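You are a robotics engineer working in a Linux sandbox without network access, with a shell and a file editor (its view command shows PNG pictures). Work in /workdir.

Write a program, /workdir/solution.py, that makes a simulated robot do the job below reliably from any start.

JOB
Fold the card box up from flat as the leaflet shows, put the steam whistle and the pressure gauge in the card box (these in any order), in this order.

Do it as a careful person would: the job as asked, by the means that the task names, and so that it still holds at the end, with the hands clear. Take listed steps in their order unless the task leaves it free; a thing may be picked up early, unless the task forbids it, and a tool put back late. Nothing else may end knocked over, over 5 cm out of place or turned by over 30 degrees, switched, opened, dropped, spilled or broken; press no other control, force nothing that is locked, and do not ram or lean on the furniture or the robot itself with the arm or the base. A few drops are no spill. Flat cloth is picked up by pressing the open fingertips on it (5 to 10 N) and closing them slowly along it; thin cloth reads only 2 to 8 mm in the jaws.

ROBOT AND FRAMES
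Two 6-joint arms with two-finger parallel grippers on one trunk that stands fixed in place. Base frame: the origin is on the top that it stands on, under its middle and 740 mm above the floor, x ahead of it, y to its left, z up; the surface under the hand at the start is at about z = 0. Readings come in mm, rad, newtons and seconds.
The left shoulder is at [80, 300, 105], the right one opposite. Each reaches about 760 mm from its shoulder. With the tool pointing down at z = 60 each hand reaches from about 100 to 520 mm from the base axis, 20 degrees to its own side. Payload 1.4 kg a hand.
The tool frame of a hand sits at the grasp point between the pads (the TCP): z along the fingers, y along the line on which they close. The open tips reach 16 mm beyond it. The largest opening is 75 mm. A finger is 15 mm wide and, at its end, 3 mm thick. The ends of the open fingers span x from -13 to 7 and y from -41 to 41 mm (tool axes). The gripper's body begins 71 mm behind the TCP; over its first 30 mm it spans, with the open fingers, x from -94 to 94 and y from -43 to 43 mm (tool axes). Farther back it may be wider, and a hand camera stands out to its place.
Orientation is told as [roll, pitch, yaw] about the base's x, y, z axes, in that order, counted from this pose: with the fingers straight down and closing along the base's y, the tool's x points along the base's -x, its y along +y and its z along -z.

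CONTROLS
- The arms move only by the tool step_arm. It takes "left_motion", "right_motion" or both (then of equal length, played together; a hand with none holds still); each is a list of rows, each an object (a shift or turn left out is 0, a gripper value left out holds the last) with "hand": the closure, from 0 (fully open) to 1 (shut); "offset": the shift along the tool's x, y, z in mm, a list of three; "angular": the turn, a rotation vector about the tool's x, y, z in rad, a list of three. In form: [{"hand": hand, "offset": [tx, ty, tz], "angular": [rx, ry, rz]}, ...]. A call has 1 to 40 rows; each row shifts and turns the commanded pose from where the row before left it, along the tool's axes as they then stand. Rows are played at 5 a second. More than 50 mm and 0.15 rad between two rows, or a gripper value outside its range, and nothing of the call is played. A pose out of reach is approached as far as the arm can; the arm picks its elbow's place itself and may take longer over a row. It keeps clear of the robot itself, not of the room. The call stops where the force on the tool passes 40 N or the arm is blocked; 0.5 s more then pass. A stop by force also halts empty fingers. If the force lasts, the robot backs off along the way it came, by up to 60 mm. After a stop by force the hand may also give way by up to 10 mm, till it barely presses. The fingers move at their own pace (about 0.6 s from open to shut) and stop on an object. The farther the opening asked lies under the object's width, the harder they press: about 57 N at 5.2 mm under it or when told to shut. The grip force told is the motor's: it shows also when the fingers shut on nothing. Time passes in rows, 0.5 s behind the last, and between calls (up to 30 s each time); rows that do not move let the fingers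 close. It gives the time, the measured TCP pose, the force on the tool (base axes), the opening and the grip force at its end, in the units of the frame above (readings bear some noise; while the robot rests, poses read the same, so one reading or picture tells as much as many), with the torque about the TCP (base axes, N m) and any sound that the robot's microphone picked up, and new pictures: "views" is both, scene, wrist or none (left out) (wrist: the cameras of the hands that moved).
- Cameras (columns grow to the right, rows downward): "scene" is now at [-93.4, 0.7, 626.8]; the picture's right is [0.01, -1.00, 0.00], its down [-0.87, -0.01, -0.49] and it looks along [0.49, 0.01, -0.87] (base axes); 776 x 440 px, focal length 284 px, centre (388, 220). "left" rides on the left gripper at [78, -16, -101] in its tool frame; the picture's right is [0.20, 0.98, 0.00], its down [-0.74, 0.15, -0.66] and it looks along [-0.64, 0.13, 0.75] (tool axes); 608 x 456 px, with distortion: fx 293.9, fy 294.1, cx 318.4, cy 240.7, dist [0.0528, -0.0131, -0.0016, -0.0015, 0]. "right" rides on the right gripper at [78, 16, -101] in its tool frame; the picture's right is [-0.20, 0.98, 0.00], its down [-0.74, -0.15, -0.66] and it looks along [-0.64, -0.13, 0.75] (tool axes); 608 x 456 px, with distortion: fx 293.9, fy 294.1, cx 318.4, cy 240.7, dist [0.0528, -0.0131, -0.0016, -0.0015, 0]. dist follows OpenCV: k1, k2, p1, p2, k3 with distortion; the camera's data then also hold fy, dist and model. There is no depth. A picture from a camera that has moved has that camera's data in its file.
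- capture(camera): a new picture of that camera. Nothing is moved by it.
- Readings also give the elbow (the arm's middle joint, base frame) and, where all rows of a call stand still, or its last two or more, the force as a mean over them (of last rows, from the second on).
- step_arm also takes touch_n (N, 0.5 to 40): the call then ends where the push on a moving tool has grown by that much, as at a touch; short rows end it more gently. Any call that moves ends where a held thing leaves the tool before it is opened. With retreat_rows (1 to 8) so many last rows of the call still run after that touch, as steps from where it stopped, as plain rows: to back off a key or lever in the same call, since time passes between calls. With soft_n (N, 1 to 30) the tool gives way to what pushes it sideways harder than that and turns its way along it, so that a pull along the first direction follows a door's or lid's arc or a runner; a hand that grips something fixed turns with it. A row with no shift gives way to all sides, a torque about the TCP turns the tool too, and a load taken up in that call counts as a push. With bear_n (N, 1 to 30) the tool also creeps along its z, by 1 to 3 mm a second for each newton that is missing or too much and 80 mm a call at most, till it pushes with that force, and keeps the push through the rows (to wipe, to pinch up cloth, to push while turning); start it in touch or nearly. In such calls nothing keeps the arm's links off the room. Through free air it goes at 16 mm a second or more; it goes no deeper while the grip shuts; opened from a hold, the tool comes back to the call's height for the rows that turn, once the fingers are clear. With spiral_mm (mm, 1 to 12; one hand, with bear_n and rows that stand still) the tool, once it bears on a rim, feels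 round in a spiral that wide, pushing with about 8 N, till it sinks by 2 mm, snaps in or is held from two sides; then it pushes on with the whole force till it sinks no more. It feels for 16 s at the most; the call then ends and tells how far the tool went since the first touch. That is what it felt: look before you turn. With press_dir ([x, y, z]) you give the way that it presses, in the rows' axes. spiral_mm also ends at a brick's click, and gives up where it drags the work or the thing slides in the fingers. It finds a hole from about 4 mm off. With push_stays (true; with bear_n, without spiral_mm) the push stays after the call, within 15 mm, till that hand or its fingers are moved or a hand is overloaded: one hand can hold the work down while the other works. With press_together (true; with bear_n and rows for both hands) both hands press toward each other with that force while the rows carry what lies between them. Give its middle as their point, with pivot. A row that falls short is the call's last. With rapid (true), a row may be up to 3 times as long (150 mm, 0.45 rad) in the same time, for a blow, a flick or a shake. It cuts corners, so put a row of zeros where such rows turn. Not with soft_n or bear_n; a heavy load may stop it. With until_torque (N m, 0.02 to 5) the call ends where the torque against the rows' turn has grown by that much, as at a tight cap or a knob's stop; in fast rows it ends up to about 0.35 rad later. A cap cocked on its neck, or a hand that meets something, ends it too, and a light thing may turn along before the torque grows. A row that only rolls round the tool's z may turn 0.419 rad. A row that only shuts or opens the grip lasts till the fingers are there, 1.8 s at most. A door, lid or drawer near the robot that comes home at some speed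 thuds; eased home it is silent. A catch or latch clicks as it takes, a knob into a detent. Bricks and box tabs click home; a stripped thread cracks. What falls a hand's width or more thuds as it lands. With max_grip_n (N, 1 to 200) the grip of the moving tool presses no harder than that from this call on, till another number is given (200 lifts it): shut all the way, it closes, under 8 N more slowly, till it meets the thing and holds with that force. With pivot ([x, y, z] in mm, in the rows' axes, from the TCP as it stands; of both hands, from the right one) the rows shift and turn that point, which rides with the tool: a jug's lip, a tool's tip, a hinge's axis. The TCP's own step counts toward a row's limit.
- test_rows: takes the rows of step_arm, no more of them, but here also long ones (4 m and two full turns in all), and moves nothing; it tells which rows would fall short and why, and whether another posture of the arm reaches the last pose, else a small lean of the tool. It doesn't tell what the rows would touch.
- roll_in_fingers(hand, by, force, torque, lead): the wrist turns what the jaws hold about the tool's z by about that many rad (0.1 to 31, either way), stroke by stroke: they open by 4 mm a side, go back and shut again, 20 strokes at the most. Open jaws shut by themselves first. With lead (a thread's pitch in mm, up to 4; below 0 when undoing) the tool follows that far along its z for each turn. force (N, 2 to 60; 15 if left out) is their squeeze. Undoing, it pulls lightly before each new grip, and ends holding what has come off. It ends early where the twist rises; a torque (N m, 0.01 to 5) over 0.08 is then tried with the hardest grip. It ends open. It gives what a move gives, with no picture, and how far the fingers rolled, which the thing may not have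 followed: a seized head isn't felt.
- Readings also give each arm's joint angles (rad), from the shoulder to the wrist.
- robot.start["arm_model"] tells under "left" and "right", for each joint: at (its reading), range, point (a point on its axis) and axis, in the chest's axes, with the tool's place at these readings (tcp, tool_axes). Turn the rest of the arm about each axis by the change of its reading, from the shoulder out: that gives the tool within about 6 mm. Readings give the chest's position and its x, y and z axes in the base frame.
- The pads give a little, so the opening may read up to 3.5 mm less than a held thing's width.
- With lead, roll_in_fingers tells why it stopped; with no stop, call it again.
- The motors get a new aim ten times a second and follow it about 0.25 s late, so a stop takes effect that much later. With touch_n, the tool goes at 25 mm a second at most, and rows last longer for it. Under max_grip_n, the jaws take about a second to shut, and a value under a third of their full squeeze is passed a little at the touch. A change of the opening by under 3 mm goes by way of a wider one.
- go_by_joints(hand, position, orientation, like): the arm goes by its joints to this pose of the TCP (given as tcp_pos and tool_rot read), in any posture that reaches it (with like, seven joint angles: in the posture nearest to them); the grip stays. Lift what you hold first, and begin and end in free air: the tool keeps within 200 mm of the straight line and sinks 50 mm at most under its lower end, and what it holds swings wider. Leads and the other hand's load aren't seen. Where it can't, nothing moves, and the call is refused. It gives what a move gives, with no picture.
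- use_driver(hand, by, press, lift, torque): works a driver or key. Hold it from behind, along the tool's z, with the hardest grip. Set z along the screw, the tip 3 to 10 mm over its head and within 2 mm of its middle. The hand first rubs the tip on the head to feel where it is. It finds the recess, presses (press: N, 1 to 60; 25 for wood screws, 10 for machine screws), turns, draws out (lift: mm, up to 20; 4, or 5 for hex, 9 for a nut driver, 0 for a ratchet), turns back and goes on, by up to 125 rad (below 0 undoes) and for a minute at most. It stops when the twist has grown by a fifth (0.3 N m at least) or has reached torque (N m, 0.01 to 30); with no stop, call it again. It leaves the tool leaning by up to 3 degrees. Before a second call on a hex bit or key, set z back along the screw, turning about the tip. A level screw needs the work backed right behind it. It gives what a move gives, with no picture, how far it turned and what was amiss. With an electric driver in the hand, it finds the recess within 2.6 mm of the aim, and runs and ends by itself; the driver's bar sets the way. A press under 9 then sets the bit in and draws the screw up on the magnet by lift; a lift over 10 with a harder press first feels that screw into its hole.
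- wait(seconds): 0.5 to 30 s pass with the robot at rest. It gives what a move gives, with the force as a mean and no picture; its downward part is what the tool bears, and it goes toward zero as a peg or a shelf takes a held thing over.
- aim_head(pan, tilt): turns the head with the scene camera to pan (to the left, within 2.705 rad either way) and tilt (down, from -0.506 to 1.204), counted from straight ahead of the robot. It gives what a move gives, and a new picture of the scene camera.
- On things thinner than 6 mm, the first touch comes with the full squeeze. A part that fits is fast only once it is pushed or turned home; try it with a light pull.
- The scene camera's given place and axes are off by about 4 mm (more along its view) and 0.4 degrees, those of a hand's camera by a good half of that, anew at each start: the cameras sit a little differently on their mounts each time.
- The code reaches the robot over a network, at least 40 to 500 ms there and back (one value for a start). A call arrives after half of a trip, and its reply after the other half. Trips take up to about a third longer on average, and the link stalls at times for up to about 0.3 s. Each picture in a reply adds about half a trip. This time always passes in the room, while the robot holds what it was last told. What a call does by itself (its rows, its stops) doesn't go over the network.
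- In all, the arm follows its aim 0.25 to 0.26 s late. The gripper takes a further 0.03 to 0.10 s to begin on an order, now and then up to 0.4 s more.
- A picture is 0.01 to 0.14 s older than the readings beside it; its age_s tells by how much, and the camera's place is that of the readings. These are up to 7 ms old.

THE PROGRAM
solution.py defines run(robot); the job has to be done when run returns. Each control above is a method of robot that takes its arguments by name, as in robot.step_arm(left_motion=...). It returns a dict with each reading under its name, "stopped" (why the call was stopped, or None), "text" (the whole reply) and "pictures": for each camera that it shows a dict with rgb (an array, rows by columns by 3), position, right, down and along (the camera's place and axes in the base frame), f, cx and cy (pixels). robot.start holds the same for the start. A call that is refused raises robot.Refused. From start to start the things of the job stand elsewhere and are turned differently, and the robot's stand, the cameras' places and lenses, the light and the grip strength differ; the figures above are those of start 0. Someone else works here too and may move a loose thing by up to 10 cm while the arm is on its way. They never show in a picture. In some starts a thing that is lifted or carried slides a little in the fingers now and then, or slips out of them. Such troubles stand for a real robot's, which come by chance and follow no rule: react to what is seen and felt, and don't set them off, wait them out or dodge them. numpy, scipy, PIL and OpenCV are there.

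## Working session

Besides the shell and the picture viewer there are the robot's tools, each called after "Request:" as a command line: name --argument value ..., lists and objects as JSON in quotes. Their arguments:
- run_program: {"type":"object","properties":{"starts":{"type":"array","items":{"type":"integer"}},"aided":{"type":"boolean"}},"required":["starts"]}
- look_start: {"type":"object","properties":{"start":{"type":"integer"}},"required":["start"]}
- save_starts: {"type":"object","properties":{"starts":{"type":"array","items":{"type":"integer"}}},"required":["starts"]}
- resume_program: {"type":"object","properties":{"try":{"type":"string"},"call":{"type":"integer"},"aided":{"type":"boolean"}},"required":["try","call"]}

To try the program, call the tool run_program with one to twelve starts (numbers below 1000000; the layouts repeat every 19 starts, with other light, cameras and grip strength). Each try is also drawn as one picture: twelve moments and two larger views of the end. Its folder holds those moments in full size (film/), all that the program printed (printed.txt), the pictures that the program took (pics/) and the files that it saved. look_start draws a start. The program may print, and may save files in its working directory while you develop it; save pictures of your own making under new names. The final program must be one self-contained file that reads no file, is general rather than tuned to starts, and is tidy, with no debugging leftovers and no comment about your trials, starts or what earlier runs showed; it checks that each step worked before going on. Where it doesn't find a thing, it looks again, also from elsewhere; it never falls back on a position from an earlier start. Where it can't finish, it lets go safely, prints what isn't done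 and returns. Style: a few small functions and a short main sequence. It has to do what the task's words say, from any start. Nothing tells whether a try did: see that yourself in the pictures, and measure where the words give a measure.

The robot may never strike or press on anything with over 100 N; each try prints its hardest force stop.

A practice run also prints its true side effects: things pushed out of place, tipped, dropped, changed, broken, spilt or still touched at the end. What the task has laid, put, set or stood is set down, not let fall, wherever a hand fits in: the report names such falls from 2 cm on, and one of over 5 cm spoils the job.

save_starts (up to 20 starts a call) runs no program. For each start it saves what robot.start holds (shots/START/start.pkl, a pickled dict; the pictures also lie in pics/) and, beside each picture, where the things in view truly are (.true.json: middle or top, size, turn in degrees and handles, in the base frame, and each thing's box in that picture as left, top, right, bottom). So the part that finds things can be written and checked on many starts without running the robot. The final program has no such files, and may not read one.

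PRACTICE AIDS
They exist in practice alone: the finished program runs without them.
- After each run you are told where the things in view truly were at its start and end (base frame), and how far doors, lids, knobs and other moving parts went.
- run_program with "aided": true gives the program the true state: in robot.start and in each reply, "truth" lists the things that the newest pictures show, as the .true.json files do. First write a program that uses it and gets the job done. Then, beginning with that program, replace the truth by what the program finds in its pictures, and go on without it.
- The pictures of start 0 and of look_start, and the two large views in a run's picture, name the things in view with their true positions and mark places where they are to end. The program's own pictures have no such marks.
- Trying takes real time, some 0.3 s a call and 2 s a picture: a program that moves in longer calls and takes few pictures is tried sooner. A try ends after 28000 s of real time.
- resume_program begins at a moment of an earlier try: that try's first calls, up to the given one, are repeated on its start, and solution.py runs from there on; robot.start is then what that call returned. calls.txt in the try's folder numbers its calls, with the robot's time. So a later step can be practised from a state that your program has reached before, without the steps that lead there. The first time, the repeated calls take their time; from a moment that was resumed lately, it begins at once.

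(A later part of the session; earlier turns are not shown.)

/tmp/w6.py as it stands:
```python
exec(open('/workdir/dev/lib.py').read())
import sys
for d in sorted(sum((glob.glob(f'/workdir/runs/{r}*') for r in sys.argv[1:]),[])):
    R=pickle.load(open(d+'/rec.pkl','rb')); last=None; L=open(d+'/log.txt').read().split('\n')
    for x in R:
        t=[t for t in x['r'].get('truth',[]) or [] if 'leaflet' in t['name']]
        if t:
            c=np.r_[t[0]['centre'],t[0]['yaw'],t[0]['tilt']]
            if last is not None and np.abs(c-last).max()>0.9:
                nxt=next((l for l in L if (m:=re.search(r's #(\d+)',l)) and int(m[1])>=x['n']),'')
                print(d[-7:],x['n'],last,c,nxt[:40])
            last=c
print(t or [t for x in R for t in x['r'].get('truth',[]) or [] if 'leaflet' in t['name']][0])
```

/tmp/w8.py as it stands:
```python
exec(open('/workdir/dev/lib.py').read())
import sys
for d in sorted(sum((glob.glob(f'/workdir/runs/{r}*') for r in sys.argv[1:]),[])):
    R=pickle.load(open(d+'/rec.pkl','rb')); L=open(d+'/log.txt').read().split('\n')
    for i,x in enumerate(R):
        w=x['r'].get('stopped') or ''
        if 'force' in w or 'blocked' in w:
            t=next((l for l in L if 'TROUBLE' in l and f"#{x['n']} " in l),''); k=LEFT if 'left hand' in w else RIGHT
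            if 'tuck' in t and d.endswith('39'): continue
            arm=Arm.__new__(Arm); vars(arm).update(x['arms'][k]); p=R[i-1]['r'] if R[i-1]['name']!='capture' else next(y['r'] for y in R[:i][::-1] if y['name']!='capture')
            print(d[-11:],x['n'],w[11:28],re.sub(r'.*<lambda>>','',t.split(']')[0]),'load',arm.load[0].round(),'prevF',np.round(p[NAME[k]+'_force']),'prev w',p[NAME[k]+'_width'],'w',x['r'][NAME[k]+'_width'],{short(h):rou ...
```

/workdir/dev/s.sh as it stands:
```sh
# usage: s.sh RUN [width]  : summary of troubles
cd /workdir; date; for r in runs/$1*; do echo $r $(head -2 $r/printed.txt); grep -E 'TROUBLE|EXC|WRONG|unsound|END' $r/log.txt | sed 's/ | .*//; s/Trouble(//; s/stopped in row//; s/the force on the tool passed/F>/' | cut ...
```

```bash
cd /workdir; sh dev/s.sh 051 200 12; echo; grep -n "laid" runs/051_start61/log.txt; echo; python3 /tmp/w8.py 051; python3 /tmp/w6.py 051; wc -l src/*.py
```

```text
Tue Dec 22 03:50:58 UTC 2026
runs/051_start57
[free END] 726s #431
runs/051_start58
[free END] 857s #480
runs/051_start59
[TROUBLE Moved() pick_up>come_above] 797s #392
[free END] 865s #431
runs/051_start60
[TROUBLE Moved('the box has moved') slide>look] 82s #47
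[TROUBLE ' 2 (right hand): F> i <lambda>>raise_wall>fork] 227s #168
[TROUBLE ' 3 (right hand): F> i <lambda>>close_end>tuck] 672s #451
  unsound #494 1 [(54, 82, 1876)]
[free END] 905s #593
runs/051_start61 Stopped: a long wall would not fold. Not done: folding the box, putting the whistle and the gauge in
[TROUBLE ' 3 (right hand): F> i <lambda>>raise_wall>fork] 559s #425
[free END] 914s #685
runs/051_start62
[free END] 914s #443
runs/051_start63
[TROUBLE 'the pressure gauge is gone') pick_up>come_above] 56s #31
[TROUBLE 'the pressure gauge is gone') carry>pick_up>come_above] 61s #33
[TROUBLE Moved('the box has moved') slide>look] 139s #96
  unsound #434 1 [(51, 130, 3969)]
[free END] 926s #575
runs/051_start64
[free END] 790s #482
runs/051_start65
[TROUBLE Moved('the box has moved') slide>look] 99s #47
[free END] 846s #450
runs/051_start66
[TROUBLE ' 12 (right hand): F>  <lambda>>raise_wall>fork] 176s #97
[free END] 816s #413
runs/051_start67
  unsound #134 1 [(56, 100, 1)]
[TROUBLE ' 2 (right hand): F> i <lambda>>raise_wall>fork] 232s #138
[free END] 919s #521
runs/051_start68
[TROUBLE ' 2 (right hand): F> i <lambda>>raise_wall>fork] 189s #106
[TROUBLE ' 13 (right hand): F>  <lambda>>raise_wall>fork] 280s #166
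[TROUBLE ' 4 (right hand): the held thing left the tool;  pick_up>move>play] 754s #396
[TROUBLE ' 4 (right hand): the held thing left the tool;  carry>pick_up>move] 759s #399
[free END] 880s #472

61:[laid] 810s #628 | r (23,-69,11) e(-7,-13,-6) F(9,-2,23) w=0 | N=72 F=161 efl=-78 efr=-78 box=256,-11,2,-89,0 W=315,336,14,-91,0 G=383,-317,12,111,0
63:[laid] 828s #638 | r (-25,-54,26) e(11,23,8) F(-11,1,24) w=0 | N=148 F=90 enl=-36 efl=-39 enr=-36 efr=-39 box=256,-11,2,-89,0 W=315,336,14,-91,0 G=383,-317,12,111,0
65:[laid] 845s #648 | r (-25,-54,27) e(14,22,9) F(-10,0,25) w=0 | N=149 F=90 enl=-37 efl=-39 enr=-37 efr=-39 box=256,-11,2,-89,0 W=315,336,14,-91,0 G=383,-317,12,111,0
67:[laid] 863s #658 | r (-19,-63,4) e(49,9,-13) F(1,0,4) w=0 | N=88 F=90 enl=-19 efl=-39 enr=-19 efr=-39 box=257,-11,2,-89,0 W=315,336,14,-91,0 G=383,-317,12,111,0
69:[laid] 881s #668 | r (-24,-54,27) e(18,23,9) F(-10,1,25) w=0 | N=149 F=90 enl=-38 efl=-39 enr=-38 efr=-39 box=256,-11,2,-89,0 W=315,336,14,-91,0 G=383,-317,12,111,0
71:[laid] 899s #678 | r (-25,-55,27) e(14,19,9) F(-11,-1,24) w=0 | N=149 F=90 enl=-39 efl=-39 enr=-39 efr=-39 box=257,-11,2,-89,0 W=315,336,14,-91,0 G=383,-317,12,111,0

051_start60 168 row 2 (right hand raise_wall>fork load [  0.   0. -18.] prevF [ 2.  2. 12.] prev w 45.7 w 37.2 {'F': 31} ['s', 's', 's', 's']
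051_start60 451 row 3 (right hand close_end>tuck load [  0.   0. -21.] prevF [ 0. -1. 24.] prev w 0.0 w 0.0 {'N': 89, 'F': 90} ['s', 's', 's', 's']
051_start61 425 row 3 (right hand raise_wall>fork load [  0.   0. -18.] prevF [-4. -2. 17.] prev w 52.3 w 46.0 {'N': 22, 'F': 68} ['s', 's', 's', 's']
051_start66 97 row 12 (right han raise_wall>fork load [  0.   0. -12.] prevF [0. 1. 0.] prev w 70.5 w 50.4 {'F': 69} ['s', 's', 's', 'c']
051_start67 138 row 2 (right hand raise_wall>fork load [  0.   0. -18.] prevF [ 2.  2. 11.] prev w 46.8 w 45.0 {'F': 37} ['c', 'c', 's', 's']
051_start68 106 row 2 (right hand raise_wall>fork load [  0.   0. -18.] prevF [-0. -0.  9.] prev w 44.6 w 41.1 {'F': 34} ['s', 's', 's', 's']
051_start68 166 row 13 (right han raise_wall>fork load [  0.   0. -12.] prevF [-1. -1. -1.] prev w 60.9 w 40.6 {'N': 29, 'F': 73} ['s', 's', 's', 's']
{'name': 'box leaflet', 'centre': [-179.0, -20.0, 133.0], 'size': [420.0, 193.0, 265.0], 'yaw': 90.0, 'tilt': 0, 'foot_top_z': [0.0, 265.0]}
   92 src/a_geom.py
  117 src/b_arm.py
  119 src/c_card.py
  259 src/d_world.py
  133 src/d_world2.py
  246 src/e_move.py
  463 src/f_fold.py
  302 src/g_things.py
 1731 total
```

```bash
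cd /workdir; cat src/f_fold.py
```

```text
# ---------------------------------------------------------------- folding
# Poses are given in the box's frame. Every stroke gives the folds that it expects to have left.

INNER, OUTER = -1, 1             # the two fingers, as they stand to a crease
END_SHAPES = [(0, 0, 0), (0, 7, 7), (18, 7, 10), (35, 8, 13), (52, 30, 40), (52, 50, 66), (90, 80, 100)]


def set_after(bend):
    """The angle that a crease springs back to."""
    return max(0.0, 0.6 * (bend - 15))


def end_folds(side, angles):
    return {(part, side): angle for part, angle in zip(("outer", "top", "inner"), angles)}


def park(cell, *sides):
    for side in sides:
        cell.withdraw(side)
        cell.travel({side: Pose((300, 290 * side, 110), attitude(-30 * side, 10), cell.arms[side].gap)}, loosely=True)


def holding(side, along):
    """Shut fingers on the floor, leaning away from the other hand."""
    return Pose((-6, side * along, THICK), attitude(0, 10, -20 * side))


def slide(cell):
    """Press both hands on the card and slide it toward the work place, turning it by 35 degrees at most."""
    here, target = cell.world.state[BOX].copy(), cell.work_place
    swing = np.clip(target[2] - here[2], -0.6, 0.6)
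    middle, back = vec(np.clip(target[0] + 10 - here[0], -25, 25), 0, THICK), turn(-UP * (here[2] + swing / 2))

    def hands(place, height=0.0, press=0.0):
        frame = turn(UP * place[2]), vec(*place[:2], height)
        if max(map(cell.world.fold, EARS)) > 30:
            poses = {side: holding(side, 45).within(*frame) for side in NAME}
        else:
            poses = {side: Pose(frame[0] @ back @ (middle + (0, 98 * side, 0)) + frame[1], attitude(-80 * side, 22)) for side in NAME}
        return {side: pose.moved(force=-press * UP) for side, pose in poses.items()}

    def lead(stages, **options):
        cell.move({side: [stage[side] for stage in stages] for side in NAME}, **options)

    cell.travel(hands(here, 80), 80)
    cell.look(LEFT, RIGHT, None)
    lead([hands(cell.world.state[BOX], 15)])
    cell.look(LEFT, RIGHT)
    here = cell.world.state[BOX].copy()
    there = vec(*target[:2], here[2] + swing)
    lead([hands(here), hands(here, 0, 7)], step=6, rest=0)
    cell.world.state[BOX] = there
    cell.world.doubt(BOX, vec(8, 8, 0.05))
    lead([hands(place, 0, 7) for place in np.linspace(here, there, 5)], step=12)
    ahead, way = hands(there, 0, 7), {side: hands(there)[side].tip - hands(here)[side].tip for side in NAME}
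    goal = {side: hands(there)[side].tip + way[side] * min(1, 7 / (np.linalg.norm(way[side]) + 0.1)) for side in NAME}
    behind = np.inf
    for _ in range(4):
        short = {side: (goal[side] - cell.actual(side).tip) * (1, 1, 0) for side in NAME}
        before, behind = behind, max(map(np.linalg.norm, short.values()))
        if not 2.5 < behind < before - 1:
            break
        ahead = {side: ahead[side].moved(short[side] * min(1, 22 / behind)) for side in NAME}
        lead([ahead], step=8)
    lead([hands(there, 0, 5), hands(there), hands(there, 80)], step=20)
    cell.look(LEFT, RIGHT, None)
    note(cell, "free slid")


def misplaced(cell, tolerance):
    return (np.abs(cell.world.state[BOX] - cell.work_place) > tolerance).any()


def put_in_place(cell):
    for _ in range(6):
        if not misplaced(cell, (10, 25, 0.07)):
            break
        try:
            slide(cell)
        except Trouble:
            note(cell, "trouble")
            recover(cell, RIGHT)
    park(cell, LEFT, RIGHT)


def hold_down(cell, side):
    """Press the floor on the table with one hand."""
    spot = holding(side, 45 if cell.world.fold(("outer", side)) > 25 else 55)
    cell.travel({side: cell.at_box(spot.moved(vec(0, 20 * side, 80)))}, 83)
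    cell.look(side)
    cell.go(side, [spot.moved(10 * UP), spot, spot.moved(force=-21 * UP)], step=12)
    cell.holder = side


def recover(cell, side):
    """Take both hands off the box and see how it stands."""
    cell.withdraw(side)
    cell.withdraw(-side)
    cell.world.doubt(BOX, vec(10, 10, 0.05))
    try:
        cell.look(LEFT, RIGHT, None, outcomes=[{}, *cell.shapes])
    except Trouble:
        note(cell, "trouble")
        park(cell, side, -side)
        with contextlib.suppress(Trouble):
            cell.look(LEFT, RIGHT, None, outcomes=[{}, *cell.shapes])
    note(cell, "free recovered")


def work(cell, side, aim, done, stroke, shapes, tries=5, held=True):
    """Repeat a hand's stroke till its aim is seen to be reached, the other hand holding the box."""
    cell.shapes, tolerance = shapes, vec(40, 50, 0.13)
    for _ in range(tries):
        if done():
            break
        try:
            if misplaced(cell, tolerance):
                park(cell, side, -side)
                put_in_place(cell)
            if held and cell.holder != -side:
                park(cell, *([-side, side] if cell.holder == side else []))
                hold_down(cell, -side)
            expected = stroke()
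            cell.anchor(side)
            cell.world.doubt(BOX, vec(3, 3, 0.025) * (1 if held else 2))
            cell.look(side, None, outcomes=[expected, *shapes])
            note(cell, "free " + aim[:12])
        except Trouble:
            note(cell, "trouble")
            recover(cell, side)
            tolerance *= 0.7
    cell.shapes = []
    if not done():
        raise Trouble(f"{aim} would not fold")


class Crease:
    """A level crease of the box, and poses of a hand whose fingers close across it."""

    def __init__(self, side, point, out, heading, flap, clear):
        self.side, self.point, self.out, self.heading = side, vec(*point), vec(*out), heading
        self.flap, self.clear = flap, clear

    def pose(self, inset, lean, span, pitch, press=0.0, gap=None):
        """The inner finger's tip on the card inside the crease, the tips leaning outward by lean and span apart."""
        tool = turn(np.cross(self.out, UP) * np.radians(lean)) @ attitude(self.heading, np.interp(lean, (0, 40), (min(pitch, 6), pitch)))
        offset = (self.out * np.cos(np.radians(lean)) + UP * np.sin(np.radians(lean))) * span / 2
        return Pose(self.point - inset * self.out + offset, tool, span if gap is None else gap, -press * UP, np.cross(offset, press * UP))


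def take_edge(cell, crease, angle, pitch, inset, span):
    """Come down across a crease and shut the fingers till the outer one has the flap's edge."""
    side, wide = crease.side, crease.pose(inset, -3, span + 9, pitch)
    cell.go(side, [wide.moved(crease.clear * UP), wide.moved(14 * UP)])
    cell.look(side)
    cell.go(side, wide.moved(4 * UP), step=5)
    cell.settle(side)
    if angle < 15:
        cell.look(side)
    cell.go(side, [wide, wide.moved(force=-12 * UP), crease.pose(inset, -3, span, pitch, 12, 0)], step=4, rest=6, max_grip_n=3)


def fork(cell, crease, angle, lean, pitch, inset):
    """One finger holds the card down inside a crease; the other takes the flap's edge and rolls it up.

    A flap that already stands steeply slides in between the fingers and is laid over further.
    Gives the angle that the flap was bent to.
    """
    side, arm = crease.side, cell.arms[crease.side]
    press, grip = (28, 16) if angle < 15 else (18, 12)
    span = inset + crease.flap * np.cos(np.radians(angle + 3)) + THICK / 2 * np.sin(np.radians(angle))

    def pose(lean, span, press=0.0, gap=None, inset=inset):
        return crease.pose(inset, lean, span, pitch, press, gap)

    take_edge(cell, crease, angle, pitch, inset, span)
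    firm = pose(-3, arm.width, press, 0)
    cell.go(side, firm.moved(torque=firm.torque / 3), max_grip_n=6, rest=0)
    cell.go(side, firm.moved(torque=firm.torque / 3), max_grip_n=grip, rest=2)
    for parts in np.array_split(np.linspace(-3, lean, 5)[1:], 1 if angle < 15 else 4):
        slid, held = np.clip((span - arm.width - 15) / 3, 0, 6), arm.width
        cell.go(side, [pose(part, held - 1 - (part - parts[0]) / 7, np.interp(part, (15, 40), (press, 12)), 0, inset - slid)
                       for part in parts], step=14, rest=0, max_grip_n=grip)
    note(cell, f"rolled {lean}", side)
    if angle < 20 and arm.width < span - 20:
        cell.withdraw(side, crease.clear + 10, arm.width + 20)
        return angle
    for part in (lean, lean + 6):
        pinched = pose(part, max(arm.width - 4, 3), 10, 0, 4 if arm.width < 25 else inset)
        if angle < 20 or arm.width > (38 if part == lean else 25) or cell.reach(side, [cell.at_box(pinched)])[1] > 2:
            break
        cell.go(side, pinched, step=6, rest=1, max_grip_n=22)
        lean = part
    held = arm.width
    if held < 25:
        cell.go(side, [pose(part, held, 8, 0, 4) for part in (lean - 15, lean - 30, 0)]
                + [pose(0, 30, 0, None, 8), pose(0, 40, 0, None, 12).moved(65 * UP)], step=15, max_grip_n=10)
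        return 90 + lean - 1.2 * held
    cell.go(side, [pose(lean, span, 10) for span in np.arange(held + 4, held + 18, 4)]
            + [pose(lean, held + 16), pose(lean / 2, 70).moved(20 * UP), pose(0, 70).moved(crease.clear * UP)], step=15)
    return angle + 1.2 * (lean + 3)


def come_over(cell, side, pose):
    """Bring a hand to a pose above the box, clear of its flaps, unless it is about there."""
    here = cell.to_box(cell.meant(side))
    if np.hypot(*(here.tip - pose.tip)[:2]) > 40 or abs(wrap(heading_of(here.tool) - heading_of(pose.tool), 360)) > 30:
        cell.travel({side: cell.at_box(pose)}, pose.tip[2])


def raise_wall(cell, wall):
    hinge, angle = ("wall", wall), cell.world.fold(("wall", wall))
    crease = Crease(RIGHT, (wall * HALF_WIDTH, 0, THICK), (wall, 0, 0), 90, WALL_EDGE - HALF_WIDTH, 45)
    come_over(cell, RIGHT, crease.pose(0, 0, 70, 10).moved(72 * UP))
    bend = fork(cell, crease, angle, 30 if angle < 3 else 40, 6 if wall == FAR else 25, 13 if angle < 15 else 10)
    return {hinge: max(angle, set_after(bend))}


def lift_end(cell, side):
    """Bend the tip of an end flap off the table, so that a finger can get under it."""
    middle, hinges = (TOP_CREASE + INNER_CREASE) / 2, (("top", side), ("inner", side))
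    crease = Crease(side, (0, side * middle, THICK), (0, side, 0), 0, INNER_EDGE - middle, 62)
    come_over(cell, side, crease.pose(-20, 0, 70, 10).moved(87 * UP))
    bend = fork(cell, crease, sum(map(cell.world.fold, hinges)), 34, 5, 9)
    return {hinge: max(cell.world.fold(hinge), bend / 8) for hinge in hinges}


def against(frame, panel, point, tool, way):
    """The pose in which shut fingers that come along a way just touch a panel's outer face near a point of it."""
    rotation, origin = frame
    tip, rim = rotation @ point + origin, (finger_rims(0) - TIP) @ tool.T
    for _ in range(3):
        local = (tip + rim - origin) @ rotation
        local = local[beyond(SHAPE[panel][3], local) < 1]
        if len(local):
            tip = tip - way * local[:, 2].max() / (way @ rotation[:, 2])
    return Pose(tip, tool)


def behind_wall(wall, side, angle, back=0.0, push=0.0):
    """The shut fingers on a long wall's outer face."""
    hinge = "wall", wall
    frame = panel_frames({hinge: angle})[hinge]
    way = frame[0][:, 2]
    tool = turn(np.radians([0, wall * np.interp(angle, (70, 130), (20, 0)), 0])) @ attitude(-90 * side, 12)
    point = vec(wall * (HALF_WIDTH + np.interp(angle, (50, 90, 135), (36, 32, 38))), 62 * side, 0)
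    return against(frame, hinge, point, tool, way).moved(-back * way, force=push * way)


def lay_down(cell, wall, side):
    """Press a long wall over on the floor, so that it springs back to upright."""
    hinge = "wall", wall
    cell.travel({side: cell.at_box(behind_wall(wall, side, cell.world.fold(hinge), 12).moved(50 * UP))}, 70)
    cell.look(side)
    start = cell.world.fold(hinge)
    cell.go(side, behind_wall(wall, side, start, 12), step=15, rest=0)
    cell.go(side, [behind_wall(wall, side, angle, 0, np.interp(angle, (70, 132), (0, 7))) for angle in np.linspace(start, 132, 6)], step=6)
    fix = np.zeros(3)
    for reached, angle, push in ((135, 142, 12), (142, 150, 18), (150, 158, 26)):
        fix[:2] += 0.6 * (behind_wall(wall, side, reached).tip - cell.to_box(cell.actual(side)).tip)[:2]
        cell.go(side, behind_wall(wall, side, angle, 0, push).moved(fix), step=4, rest=2)
    note(cell, "laid", side)
    cell.pressed = 7 < cell.actual(side).tip[2] < 25
    clear = behind_wall(wall, side, 85, 10)
    cell.go(side, [behind_wall(wall, side, angle, 0, push) for angle, push in ((145, 10), (130, 6), (115, 3), (100, 0), (85, 0))]
            + [clear, clear.moved(50 * UP)], step=10)
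    return {hinge: 88, **{("ear", wall, end): -35 for end in NAME}}


def straighten(cell, wall, side):
    """Nudge a long wall that has sagged outward back to upright."""
    hinge = "wall", wall
    start = min(cell.world.fold(hinge), 85)
    clear = behind_wall(wall, side, start, 12)
    cell.go(side, [Pose((0, 170 * side, 125), attitude(-45 * side, 10)), clear.moved(55 * UP)])
    cell.look(side)
    cell.go(side, clear, step=15, rest=0)
    cell.go(side, [behind_wall(wall, side, start), behind_wall(wall, side, 97, 0, 2)], step=5, rest=3)
    cell.go(side, [clear, clear.moved(55 * UP)], step=15)
    cell.look(side, outcomes=[{hinge: 89}])
    note(cell, "free straight")


def fold_ear(cell, hinge):
    """Sweep an ear inward with the shut fingers, past the angle that it is to keep."""
    _, wall, side = hinge
    bend, rest = 168 if wall == NEAR else 163, 86

    def behind(angle, back=0.0):
        frame = panel_frames({("wall", wall): cell.world.fold(("wall", wall)), hinge: angle})[hinge]
        way = frame[0][:, 2] * (1, 1, 0) / np.linalg.norm(frame[0][:2, 2])
        point = vec(wall * (HALF_WIDTH + 13), side * (EAR_CREASE + np.interp(angle, (-30, 0, 45, 100), (36, 42, 42, 37))), 0)
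        heading = side * (np.clip(105 - angle, 0, 45) if wall == NEAR else np.interp(angle, (15, 90, 120), (-75, 0, 35)))
        tilt = np.interp(angle, (40, 90, 140), (-8, -2, 5) if wall == NEAR else (4, -10, -33))
        tool = turn(np.radians([-12 * side * np.clip(angle / 40, 0, 1), tilt, 0])) @ attitude(heading)
        return against(frame, hinge, point, tool, way).moved(-back * way, force=way * np.interp(angle, (110, 160), (0, 1)))

    cell.go(side, behind(cell.world.fold(hinge), 14).moved(55 * UP))
    cell.look(side, outcomes=[{}, *cell.shapes])
    start = cell.world.fold(hinge)
    cell.go(side, [behind(start, 14).moved(45 * UP), behind(start, 14)], step=15, rest=0)
    cell.go(side, [behind(angle) for angle in np.linspace(start, bend, 14)], step=9, rest=3)
    clear = behind(rest, 6).moved(55 * UP)
    cell.go(side, [behind(angle) for angle in np.arange(bend, rest, -15)] + [behind(rest, 6), clear], step=12, rest=0)
    cell.go(side, clear.moved(vec(45 * (wall == NEAR), 0, 5)))
    return {hinge: rest}


def at_end(side, out, height, lean, span, press=0.0, push=0.0, gap=None, finger=OUTER):
    """One fingertip at a distance out from an end's crease, the tips leaning toward the box."""
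    across = vec(0, side * np.cos(np.radians(lean)), -np.sin(np.radians(lean)))
    tip = vec(np.interp(out, (0, 100), (-8, 12)), side * (HALF_LENGTH + out), height) - finger * across * span / 2
    return Pose(tip, attitude(0, 0, -side * lean), span if gap is None else gap, (0, -side * push, -press))


def raise_end(cell, side):
    """Slide the lower finger under an end flap and swing the flap up."""
    def pose(out, height, lean=50, press=0.0):
        return at_end(side, out, height, lean, 36, press)

    cell.go(side, [Pose((0, 200 * side, 80), attitude(0, 10), 36), pose(115, 55, 20), pose(115, 20)])
    cell.look(side)
    cell.go(side, [pose(112, 2), pose(112, 2, press=3)], step=6)
    cell.go(side, pose(92, 2, press=2), step=5)
    cell.go(side, [pose(88, 14), pose(80, 36), pose(64, 60), pose(40, 78, 45), pose(8, 86, 40), pose(-14, 80, 40), pose(-30, 68, 40)], step=12)
    cell.go(side, [pose(-10, 80, 40), pose(20, 76, 45), pose(50, 62), pose(85, 45), pose(115, 40)], step=20)
    return end_folds(side, (35, 8, 13))


def roll_over(cell, side):
    """Stand the outer wall up with one finger and roll the inner wall over it and down with the other."""
    pose = functools.partial(at_end, side)
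    push = 5 if cell.world.fold(("top", side)) + cell.world.fold(("inner", side)) > 60 else 1
    cell.go(side, [Pose((10, 200 * side, 125), attitude(0, 10)), pose(125, 50, 52, 28)])
    cell.look(side)
    cell.go(side, [pose(125, 22, 52, 28), pose(85, 22, 52, 28), pose(54, 36, 54, 40), pose(20, 36, 54, 52)], step=15, rest=0, max_grip_n=200)
    cell.go(side, pose(2, 33, 45, 46, 2, push), step=8, rest=2)
    cell.go(side, [pose(2, 27, 27, 44, 5, push), pose(2, 23, 11, 37, 5, 1)], step=8)
    note(cell, "over", side)
    cell.go(side, pose(2, 9, 0, 35, 2), step=6)
    note(cell, "low", side)
    cell.go(side, [pose(2, 8, -1, 28), pose(2, 9, -2, 22), pose(2, 11, -3, 16)], step=8, rest=2)


def tuck(cell, side):
    """Pinch the double wall and drag the inner one down, then wipe it down with one finger, till its tabs click."""
    shift = np.zeros(3)

    def pinch(height, press=0.0):
        return at_end(side, 2, height, -5, 10, press, gap=0).moved(shift)

    def inner(out, height, press=0.0, push=0.0):
        return at_end(side, out, height, -4, 18, press, -push, finger=INNER).moved(shift)

    for grip, press, wipe in ((10, 24, 12), (0, 0, 14), (13, 28, 12), (0, 0, 16)):
        cell.go(side, pinch(13), step=8, rest=6, max_grip_n=22)
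        note(cell, "seat", side)
        shift[1] = cell.to_box(cell.actual(side)).tip[1] - side * EAR_CREASE
        if grip and not cell.clicks:
            cell.go(side, pinch(12, 2), rest=3, max_grip_n=grip)
            cell.go(side, pinch(4, press), step=4, rest=3, max_grip_n=grip)
            note(cell, f"drag {grip}", side)
            cell.go(side, pinch(max(cell.actual(side).tip[2], 6)), rest=2, max_grip_n=grip)
        if not cell.clicks:
            cell.go(side, [inner(-10, 10), inner(-10, 19), inner(-8, 19, 0, wipe), inner(-8, 6, wipe, wipe)], step=4, rest=2, max_grip_n=200)
            note(cell, f"wipe {wipe}", side)
            cell.go(side, [inner(-10, 7), inner(-10, 14)], step=6)
        if cell.clicks:
            break
    poses = (2, 12, 0, 10, 0, 0, cell.arms[side].gap), (8, 12, 0, 22), (14, 12, 0, 36), (28, 14, 10, 62), (34, 80, 10, 70)
    cell.go(side, [at_end(side, *pose).moved(shift) for pose in poses], step=10, max_grip_n=200)


def press_home(cell, side):
    """Press down on the top of a standing double wall, over its inner crease. Tells whether the wall was felt there."""
    for along in (87, 90, 84):
        spot = Pose((-8, side * along, 52), attitude(-25 * side))
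        cell.go(side, [spot.moved(30 * UP, gap=cell.arms[side].gap), spot.moved(15 * UP)], step=15, rest=3)
        cell.look(side)
        cell.go(side, spot.moved(6 * UP), step=10)
        cell.settle(side)
        cell.go(side, spot.moved(force=-8 * UP), step=4, rest=2)
        spot.tip[2] = cell.actual(side).tip[2]
        note(cell, "top", side)
        if spot.tip[2] > 45:
            cell.go(side, spot.moved(force=-29 * UP), step=4, rest=3)
        note(cell, "home", side)
        felt = cell.actual(side).tip[2] > 42
        cell.go(side, [spot, spot.moved(35 * UP)], step=10)
        if felt:
            return True
    return False


def close_end(cell, side):
    """Roll an end's inner wall in, unless it stands there already, and press it home."""
    if cell.world.fold(("outer", side)) < 82 or cell.pressed:
        for wall in (NEAR, FAR):
            if cell.world.fold(("wall", wall)) < 88.5:
                straighten(cell, wall, side)
        cell.clicks, cell.pressed = 0, False
        roll_over(cell, side)
        tuck(cell, side)
        if not cell.clicks:
            return end_folds(side, END_SHAPES[-2])
        cell.world.expect(end_folds(side, END_SHAPES[-1]))
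    cell.pressed = press_home(cell, side)
    return end_folds(side, (90, 90, 90))


def stand_walls(cell):
    fold, side = cell.world.fold, RIGHT
    for wall in (FAR, NEAR):
        hinge = "wall", wall
        work(cell, side, "a long wall", lambda: fold(hinge) > 45, lambda: raise_wall(cell, wall),
             [{hinge: angle} for angle in range(0, 90, 17)], 14, held=False)
    park(cell, side)
    put_in_place(cell)
    for wall in (FAR, NEAR):
        hinge, cell.pressed = ("wall", wall), False
        work(cell, side, "a long wall", lambda: cell.pressed and fold(hinge) > 76, lambda: lay_down(cell, wall, side),
             [{hinge: angle, **{("ear", wall, end): ears for end in NAME}} for angle, ears in ((50, 0), (70, 0), (75, -25))])


def ready_end(cell, side):
    """Lift an end flap's tip and fold the two ears of that end in."""
    fold = cell.world.fold
    work(cell, side, "an end flap", lambda: fold(("top", side)) + fold(("inner", side)) > 7, lambda: lift_end(cell, side),
         [end_folds(side, shape) for shape in END_SHAPES[:3]], 8)
    for wall in (NEAR, FAR):
        hinge = "ear", wall, side
        work(cell, side, "an ear", lambda: fold(hinge) > 72, lambda: fold_ear(cell, hinge),
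             [{hinge: angle} for angle in (-35, -5, 25, 55, 85)])


def finish_end(cell, side):
    fold, shapes = cell.world.fold, [end_folds(side, shape) for shape in END_SHAPES]
    cell.clicks, cell.pressed = 0, False
    for tries in (2, 2, 3):
        with contextlib.suppress(Trouble):
            work(cell, side, "an end wall", lambda: fold(("outer", side)) > 22, lambda: raise_end(cell, side), shapes, tries)
            break
        cell.world.expect({("ear", wall, side): 68 for wall in (NEAR, FAR)})
        ready_end(cell, side)
    else:
        raise Trouble("an end wall would not fold")
    work(cell, side, "an inner wall", lambda: cell.clicks and cell.pressed and fold(("outer", side)) > 82,
         lambda: close_end(cell, side), shapes, 7)


def fold_box(cell):
    put_in_place(cell)
    stand_walls(cell)
    mark(cell, "walls")
    for side in (RIGHT, LEFT):
        ready_end(cell, side)
    mark(cell, "ears")
    for side in (LEFT, RIGHT):
        finish_end(cell, side)
    park(cell, RIGHT, LEFT)
    mark(cell, "folded")
```

```bash
cd /workdir; cut -c1-220 runs/051_start61/log.txt; echo; grep -h "laid" runs/05[01]*/log.txt | cut -c1-120
```

```text
[find_box 0.93 [266.   -58.     1.26]] 7s #8 |  box=265,-60,2,-18,0 W=350,212,14,-61,0 G=383,-317,12,111,0
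[find istle [0.83, 0.8, 0.09, 0.83] [362. 222.] 118] 7s #8 |  box=265,-60,2,-18,0 W=350,212,14,-61,0 G=383,-317,12,111,0
[find gauge [0.77, 0.26, 0.48, 0.68] [ 381. -324.] 108] 7s #8 |  box=265,-60,2,-18,0 W=350,212,14,-61,0 G=383,-317,12,111,0
[free surveyed 262] 7s #8 |  box=265,-60,2,-18,0 W=350,212,14,-61,0 G=383,-317,12,111,0 ERR 
[plan 11 left h-90 p0 g75 [320.  340.    1.6]] 7s #8 |  box=265,-60,2,-18,0 W=350,212,14,-61,0 G=383,-317,12,111,0
[find istle [0.77] [357. 212.] 298] 31s #11 |  box=265,-60,2,-18,0 W=350,212,14,-61,0 G=383,-317,12,111,0
[find istle [0.81] [355. 210.] 299] 34s #13 |  box=265,-60,2,-18,0 W=350,212,14,-61,0 G=383,-317,12,111,0
[felt -1.4 at 11] 43s #18 | l (286,-6,-1) e(1,2,10) F(1,-0,8) w=75 |  box=265,-60,2,-18,0 W=350,212,14,-61,0 G=383,-317,12,111,0
[gripped] 47s #19 | l (287,-7,4) e(2,1,2) F(0,-1,0) w=28 |  box=265,-60,2,-18,0 W=349,214,14,-61,1 G=383,-317,12,111,0
[carried] 52s #21 | l (402,65,42) e(4,-0,-2) F(1,-0,-2) w=28 |  box=265,-60,2,-18,0 W=316,339,52,-91,4 G=383,-317,12,111,0
[felt 0.4 at 6] 61s #28 | l (398,65,2) e(0,-0,6) F(-0,-1,6) w=28 |  box=265,-60,2,-18,0 W=314,337,14,-91,4 G=383,-317,12,111,0
[set down] 66s #30 | l (398,66,73) e(0,0,2) F(-1,-0,-1) w=75 |  box=265,-60,2,-18,0 W=315,336,14,-91,0 G=383,-317,12,111,0
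[find istle [0.83, 0.71] [320. 342.] 270] 66s #32 |  box=265,-60,2,-18,0 W=315,336,14,-91,0 G=383,-317,12,111,0
MARK cleared 32 66s
[free slid] 89s #49 |  box=268,-14,2,-36,0 W=315,336,14,-91,0 G=383,-317,12,111,0 ERR 
[free slid] 108s #66 |  box=273,-12,2,-55,0 W=315,336,14,-91,0 G=383,-317,12,111,0 ERR 
[free slid] 128s #83 |  box=279,-13,2,-72,0 W=315,336,14,-91,0 G=383,-317,12,111,0 ERR 
[free slid] 146s #100 |  box=274,-9,2,-77,0 W=315,336,14,-91,0 G=383,-317,12,111,0 ERR 
[free slid] 164s #117 |  box=271,-8,2,-80,0 W=315,336,14,-91,0 G=383,-317,12,111,0 ERR 
[free slid] 179s #132 |  box=269,-8,2,-81,0 W=315,336,14,-91,0 G=383,-317,12,111,0 ERR 
[free slid] 208s #151 |  box=268,-8,2,-82,0 W=315,336,14,-91,0 G=383,-317,12,111,0 ERR 
[free slid] 225s #167 |  box=266,-9,2,-83,0 W=315,336,14,-91,0 G=383,-317,12,111,0 ERR 
[free slid] 240s #182 |  box=265,-9,2,-84,0 W=315,336,14,-91,0 G=383,-317,12,111,0 ERR 
[free slid] 256s #197 |  box=264,-9,2,-84,0 W=315,336,14,-91,0 G=383,-317,12,111,0 ERR 
[free slid] 271s #212 |  box=263,-9,2,-85,0 W=315,336,14,-91,0 G=383,-317,12,111,0 ERR 
[free slid] 286s #227 |  box=262,-9,2,-85,0 W=315,336,14,-91,0 G=383,-317,12,111,0 ERR  (8,9)
[rolled 30] 314s #241 | r (70,1,13) e(-0,1,-3) F(1,-0,16) w=38 | F=7 box=265,-9,2,-85,0 W=315,336,14,-91,0 G=383,-317,12,111,0
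[free a long wall] 317s #244 | F=7 box=264,-9,2,-85,0 W=315,336,14,-91,0 ERR  (8,9)
[rolled 40] 332s #253 | r (67,1,13) e(3,1,-3) F(3,-0,8) w=29 | F=16 box=258,-9,2,-84,0 W=315,336,14,-91,0
[free a long wall] 336s #256 | F=15 box=257,-9,2,-84,0 W=315,336,14,-91,0 ERR  (9,9)
[free slid] 361s #274 | F=15 box=257,-9,2,-84,0 W=315,336,14,-91,0 G=383,-317,12,111,0 ERR  (8,9)
[free slid] 379s #290 | F=15 box=256,-9,2,-85,0 W=315,336,14,-91,0 G=383,-317,12,111,0 ERR  (9,9)
[free slid] 396s #306 | F=15 box=256,-10,2,-85,0 W=315,336,14,-91,0 G=383,-317,12,111,0 ERR  (8,11)
[free slid] 412s #321 | F=15 box=255,-10,2,-86,0 W=315,336,14,-91,0 G=383,-317,12,111,0 ERR  (9,11)
[free slid] 428s #337 | F=15 box=255,-10,2,-86,0 W=315,336,14,-91,0 G=383,-317,12,111,0 ERR  (9,11)
[free slid] 444s #352 | F=15 box=255,-10,2,-86,0 W=315,336,14,-91,0 G=383,-317,12,111,0 ERR  (8,11)
[rolled 40] 473s #368 | r (77,-1,19) e(9,-1,3) F(5,2,10) w=42 | F=61 box=255,-9,2,-86,0 W=315,336,14,-91,0 G=383,-317,12,111,0
[free a long wall] 477s #371 | F=27 box=250,-10,2,-87,0 W=315,336,14,-91,0 ERR  (9,11)
[rolled 40] 494s #382 | r (73,-0,17) e(7,-0,3) F(2,-0,12) w=36 | F=79 box=252,-9,2,-87,0 W=315,336,14,-91,0
[free a long wall] 500s #387 | F=69 box=252,-9,2,-86,0 W=315,336,14,-91,0 ERR  (9,10)
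[rolled 30] 519s #399 | r (-70,1,13) e(2,1,-4) F(-1,-1,18) w=42 | N=8 F=69 box=250,-9,2,-86,0 W=315,336,14,-91,0
[free a long wall] 523s #402 | N=8 F=69 box=251,-9,2,-86,0 W=315,336,14,-91,0 ERR  (9,10)
[rolled 40] 540s #413 | r (-75,2,20) e(-7,2,2) F(-5,1,10) w=42 | N=53 F=68 box=255,-10,2,-86,0 W=315,336,14,-91,0
[free a long wall] 544s #416 | N=22 F=68 box=256,-10,2,-86,0 W=315,336,14,-91,0 ERR  (8,11)
[STOP stopped in row 3 (right hand): the force on the tool passed its limit ] 559s #425 | r (-85,-1,3) e(-8,-1,2) F(-0,-1,0) w=46 | N=23 F=68 box=254,-9,2,-86,0 W=315,336,14,-91,0
[TROUBLE Trouble('stopped in row 3 (right hand): the force on the tool passed i <lambda>>raise_wall>fork] 559s #425 | N=23 F=68 box=254,-9,2,-86,0 W=315,336,14,-91,0
[free recovered] 563s #431 | N=23 F=68 box=254,-9,2,-86,0 W=315,336,14,-91,0 G=383,-317,12,111,0 ERR  (8,10)
[free slid] 588s #448 | N=23 F=68 box=254,-10,2,-86,0 W=315,336,14,-91,0 G=383,-317,12,111,0 ERR  (8,11)
[free slid] 602s #462 | N=23 F=68 box=255,-10,2,-86,0 W=315,336,14,-91,0 G=383,-317,12,111,0 ERR  (7,11)
[free slid] 619s #478 | N=23 F=68 box=254,-10,2,-87,0 W=315,336,14,-91,0 G=383,-317,12,111,0 ERR  (8,11)
[free slid] 633s #492 | N=23 F=68 box=254,-10,2,-87,0 W=315,336,14,-91,0 G=383,-317,12,111,0 ERR  (8,11)
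[free slid] 647s #506 | N=23 F=68 box=254,-10,2,-87,0 W=315,336,14,-91,0 G=383,-317,12,111,0 ERR  (8,11)
[free slid] 661s #520 | N=23 F=68 box=254,-10,2,-87,0 W=315,336,14,-91,0 G=383,-317,12,111,0 ERR  (8,11)
[rolled 40] 688s #533 | r (-71,5,17) e(-5,5,2) F(-3,1,12) w=31 | N=86 F=68 box=256,-10,2,-87,0 W=315,336,14,-91,0 G=383,-317,12,111,0
[free a long wall] 696s #538 | N=72 F=68 box=258,-11,2,-88,0 W=315,336,14,-91,0 G=383,-317,12,111,0 ERR  (8,12)
[free slid] 717s #554 | N=72 F=68 box=258,-11,2,-88,0 W=315,336,14,-91,0 G=383,-317,12,111,0 ERR  (8,12)
[free slid] 732s #569 | N=72 F=68 box=258,-11,2,-88,0 W=315,336,14,-91,0 G=383,-317,12,111,0 ERR  (8,12)
[free slid] 749s #585 | N=72 F=68 box=257,-11,2,-88,0 W=315,336,14,-91,0 G=383,-317,12,111,0 ERR  (8,11)
[free slid] 764s #600 | N=72 F=68 box=257,-11,2,-89,0 W=315,336,14,-91,0 G=383,-317,12,111,0 ERR  (8,11)
[free slid] 781s #616 | N=72 F=68 box=257,-11,2,-89,0 W=315,336,14,-91,0 G=383,-317,12,111,0 ERR  (8,11)
[laid] 810s #628 | r (23,-69,11) e(-7,-13,-6) F(9,-2,23) w=0 | N=72 F=161 efl=-78 efr=-78 box=256,-11,2,-89,0 W=315,336,14,-91,0 G=383,-317,12,111,0
[free a long wall] 814s #631 | N=72 F=90 efl=-39 efr=-39 box=256,-11,2,-89,0 W=315,336,14,-91,0 G=383,-317,12,111,0 ERR  (8,11)
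[laid] 828s #638 | r (-25,-54,26) e(11,23,8) F(-11,1,24) w=0 | N=148 F=90 enl=-36 efl=-39 enr=-36 efr=-39 box=256,-11,2,-89,0 W=315,336,14,-91,0 G=383,-317,12,111,0
[free a long wall] 832s #641 | N=83 F=90 enl=-17 efl=-39 enr=-17 efr=-39 box=256,-11,2,-89,0 W=315,336,14,-91,0 G=383,-317,12,111,0 ERR enr:-8 (9,12)
[laid] 845s #648 | r (-25,-54,27) e(14,22,9) F(-10,0,25) w=0 | N=149 F=90 enl=-37 efl=-39 enr=-37 efr=-39 box=256,-11,2,-89,0 W=315,336,14,-91,0 G=383,-317,12,111,0
[free a long wall] 850s #651 | N=88 F=90 enl=-19 efl=-39 enr=-19 efr=-39 box=257,-11,2,-89,0 W=315,336,14,-91,0 G=383,-317,12,111,0 ERR enr:-16 (9,12)
[laid] 863s #658 | r (-19,-63,4) e(49,9,-13) F(1,0,4) w=0 | N=88 F=90 enl=-19 efl=-39 enr=-19 efr=-39 box=257,-11,2,-89,0 W=315,336,14,-91,0 G=383,-317,12,111,0
[free a long wall] 868s #661 | N=75 F=90 enl=-19 efl=-39 enr=-18 efr=-39 box=256,-11,2,-89,0 W=315,336,14,-91,0 G=383,-317,12,111,0 ERR enr:-8 (9,12)
[laid] 881s #668 | r (-24,-54,27) e(18,23,9) F(-10,1,25) w=0 | N=149 F=90 enl=-38 efl=-39 enr=-38 efr=-39 box=256,-11,2,-89,0 W=315,336,14,-91,0 G=383,-317,12,111,0
[free a long wall] 886s #671 | N=89 F=90 enl=-20 efl=-39 enr=-20 efr=-39 box=257,-11,2,-89,0 W=315,336,14,-91,0 G=383,-317,12,111,0 ERR  (9,12)
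[laid] 899s #678 | r (-25,-55,27) e(14,19,9) F(-11,-1,24) w=0 | N=149 F=90 enl=-39 efl=-39 enr=-39 efr=-39 box=257,-11,2,-89,0 W=315,336,14,-91,0 G=383,-317,12,111,0
[free a long wall] 903s #681 | N=89 F=90 enl=-20 efl=-39 enr=-20 efr=-39 box=257,-11,2,-89,0 W=315,336,14,-91,0 G=383,-317,12,111,0 ERR  (9,12)
[free END] 914s #685 | N=89 F=90 enl=-20 efl=-39 enr=-20 efr=-39 box=256,-12,2,-89,0 W=315,336,14,-91,0 G=383,-317,12,111,0 ERR  (10,13)

[laid] 385s #195 | r (20,-65,10) e(-13,-6,-7) F(8,2,22) w=0 | N=73 F=161 efl=-78 efr=-78 box=257,-8,2,-92,0 W=324,340,14
[laid] 407s #205 | r (-25,-66,12) e(5,-10,-6) F(-8,2,22) w=0 | N=161 F=92 enl=-78 efl=-40 enr=-78 efr=-40 box=257,-8,2,-
[laid] 373s #238 | r (22,-65,13) e(-9,-7,-5) F(9,1,22) w=0 | N=72 F=161 efl=-78 efr=-78 box=261,-11,2,86,0 W=466,448,14,
[laid] 391s #248 | r (-26,-65,13) e(2,-6,-5) F(-8,1,22) w=0 | N=161 F=90 enl=-79 efl=-39 enr=-79 efr=-39 box=262,-11,2,8
[laid] 333s #207 | r (20,-66,11) e(-14,-7,-7) F(7,2,22) w=0 | N=69 F=160 efl=-74 efr=-74 box=246,2,2,88,0 W=365,311,14,-
[laid] 350s #217 | r (-27,-63,14) e(1,-3,-4) F(-9,1,24) w=0 | N=160 F=89 enl=-76 efl=-37 enr=-76 efr=-37 box=247,2,2,88,
[laid] 291s #197 | r (22,-69,12) e(-8,-17,-6) F(10,-2,24) w=0 | N=71 F=161 efl=-79 efr=-79 box=250,-7,2,-90,0 W=429,269,
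[laid] 308s #207 | r (-22,-58,16) e(12,10,-2) F(-10,-0,23) w=0 | N=162 F=90 enl=-79 efl=-40 enr=-79 efr=-40 box=250,-7,2
[laid] 349s #211 | r (22,-65,11) e(-9,-5,-7) F(9,2,24) w=0 | N=71 F=161 efl=-78 efr=-78 box=264,0,2,-92,0 W=321,339,14,8
[laid] 368s #221 | r (-25,-65,12) e(6,-9,-5) F(-7,-0,23) w=0 | N=161 F=90 enl=-79 efl=-39 enr=-79 efr=-39 box=264,0,2,-9
[laid] 337s #176 | r (19,-61,11) e(-15,2,-6) F(9,3,21) w=0 | N=73 F=161 efl=-78 efr=-78 box=265,-12,2,93,0 W=317,336,14,
[laid] 357s #186 | r (-28,-67,12) e(-2,-12,-6) F(-7,2,21) w=0 | N=161 F=91 enl=-78 efl=-39 enr=-78 efr=-39 box=265,-12,2
[laid] 442s #335 | r (20,-63,12) e(-11,-1,-6) F(11,1,23) w=0 | N=72 F=161 efl=-78 efr=-78 box=255,-6,2,92,0 W=263,331,14
[laid] 459s #345 | r (-29,-64,13) e(-3,-3,-4) F(-8,1,25) w=0 | N=159 F=90 enl=-72 efl=-39 enr=-72 efr=-39 box=256,-6,2,9
[laid] 810s #628 | r (23,-69,11) e(-7,-13,-6) F(9,-2,23) w=0 | N=72 F=161 efl=-78 efr=-78 box=256,-11,2,-89,0 W=315,336,
[laid] 828s #638 | r (-25,-54,26) e(11,23,8) F(-11,1,24) w=0 | N=148 F=90 enl=-36 efl=-39 enr=-36 efr=-39 box=256,-11,2,
[laid] 845s #648 | r (-25,-54,27) e(14,22,9) F(-10,0,25) w=0 | N=149 F=90 enl=-37 efl=-39 enr=-37 efr=-39 box=256,-11,2,
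[laid] 863s #658 | r (-19,-63,4) e(49,9,-13) F(1,0,4) w=0 | N=88 F=90 enl=-19 efl=-39 enr=-19 efr=-39 box=257,-11,2,-89,
[laid] 881s #668 | r (-24,-54,27) e(18,23,9) F(-10,1,25) w=0 | N=149 F=90 enl=-38 efl=-39 enr=-38 efr=-39 box=256,-11,2,
[laid] 899s #678 | r (-25,-55,27) e(14,19,9) F(-11,-1,24) w=0 | N=149 F=90 enl=-39 efl=-39 enr=-39 efr=-39 box=257,-11,2
[laid] 351s #192 | r (21,-65,11) e(-11,-7,-7) F(11,-0,25) w=0 | N=72 F=161 efl=-79 efr=-79 box=253,0,2,-86,0 W=224,328,1
[laid] 372s #202 | r (-29,-66,13) e(-5,-9,-5) F(-10,0,22) w=0 | N=161 F=91 enl=-79 efl=-40 enr=-79 efr=-40 box=254,0,2,-
[laid] 372s #255 | r (18,-64,11) e(-17,-6,-7) F(10,2,23) w=0 | N=72 F=161 efl=-78 efr=-78 box=268,1,2,91,0 W=164,412,14,
[laid] 389s #265 | r (-31,-67,14) e(-7,-12,-3) F(-8,0,24) w=0 | N=155 F=90 enl=-58 efl=-39 enr=-58 efr=-39 box=269,1,2,9
[laid] 335s #243 | r (21,-66,13) e(-10,-8,-5) F(9,1,24) w=0 | N=71 F=161 efl=-78 efr=-78 box=259,1,2,90,0 W=466,448,14,-
[laid] 352s #253 | r (-24,-65,12) e(9,-7,-5) F(-7,1,21) w=0 | N=161 F=90 enl=-79 efl=-39 enr=-79 efr=-39 box=259,1,2,90,
[laid] 350s #204 | r (22,-65,13) e(-8,-5,-5) F(9,1,22) w=0 | N=71 F=161 efl=-78 efr=-78 box=262,-10,2,-93,0 W=318,340,14
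[laid] 369s #214 | r (-22,-62,14) e(13,1,-4) F(-8,1,20) w=0 | N=161 F=90 enl=-79 efl=-39 enr=-79 efr=-39 box=262,-10,2,-
[laid] 292s #160 | r (23,-62,15) e(-8,2,-3) F(8,2,20) w=0 | N=71 F=157 efl=-62 efr=-62 box=243,-5,2,-92,0 W=399,304,14,1
[laid] 312s #170 | r (-25,-65,12) e(6,-7,-6) F(-8,1,21) w=0 | N=161 F=89 enl=-79 efl=-37 enr=-79 efr=-37 box=243,-5,2,-9
[laid] 399s #239 | r (20,-63,12) e(-11,-2,-6) F(9,2,22) w=0 | N=71 F=161 efl=-77 efr=-77 box=267,-5,2,86,0 W=320,337,14,
[laid] 418s #249 | r (-28,-67,11) e(0,-13,-6) F(-9,1,22) w=0 | N=161 F=90 enl=-78 efl=-39 enr=-78 efr=-39 box=267,-5,2,8
[laid] 345s #203 | r (22,-66,11) e(-9,-9,-6) F(9,-1,23) w=0 | N=72 F=161 efl=-78 efr=-78 box=254,-3,2,91,0 W=319,-339,14
[laid] 364s #213 | r (-26,-66,12) e(3,-10,-6) F(-7,-0,20) w=0 | N=160 F=90 enl=-77 efl=-39 enr=-77 efr=-39 box=257,-3,2,
```

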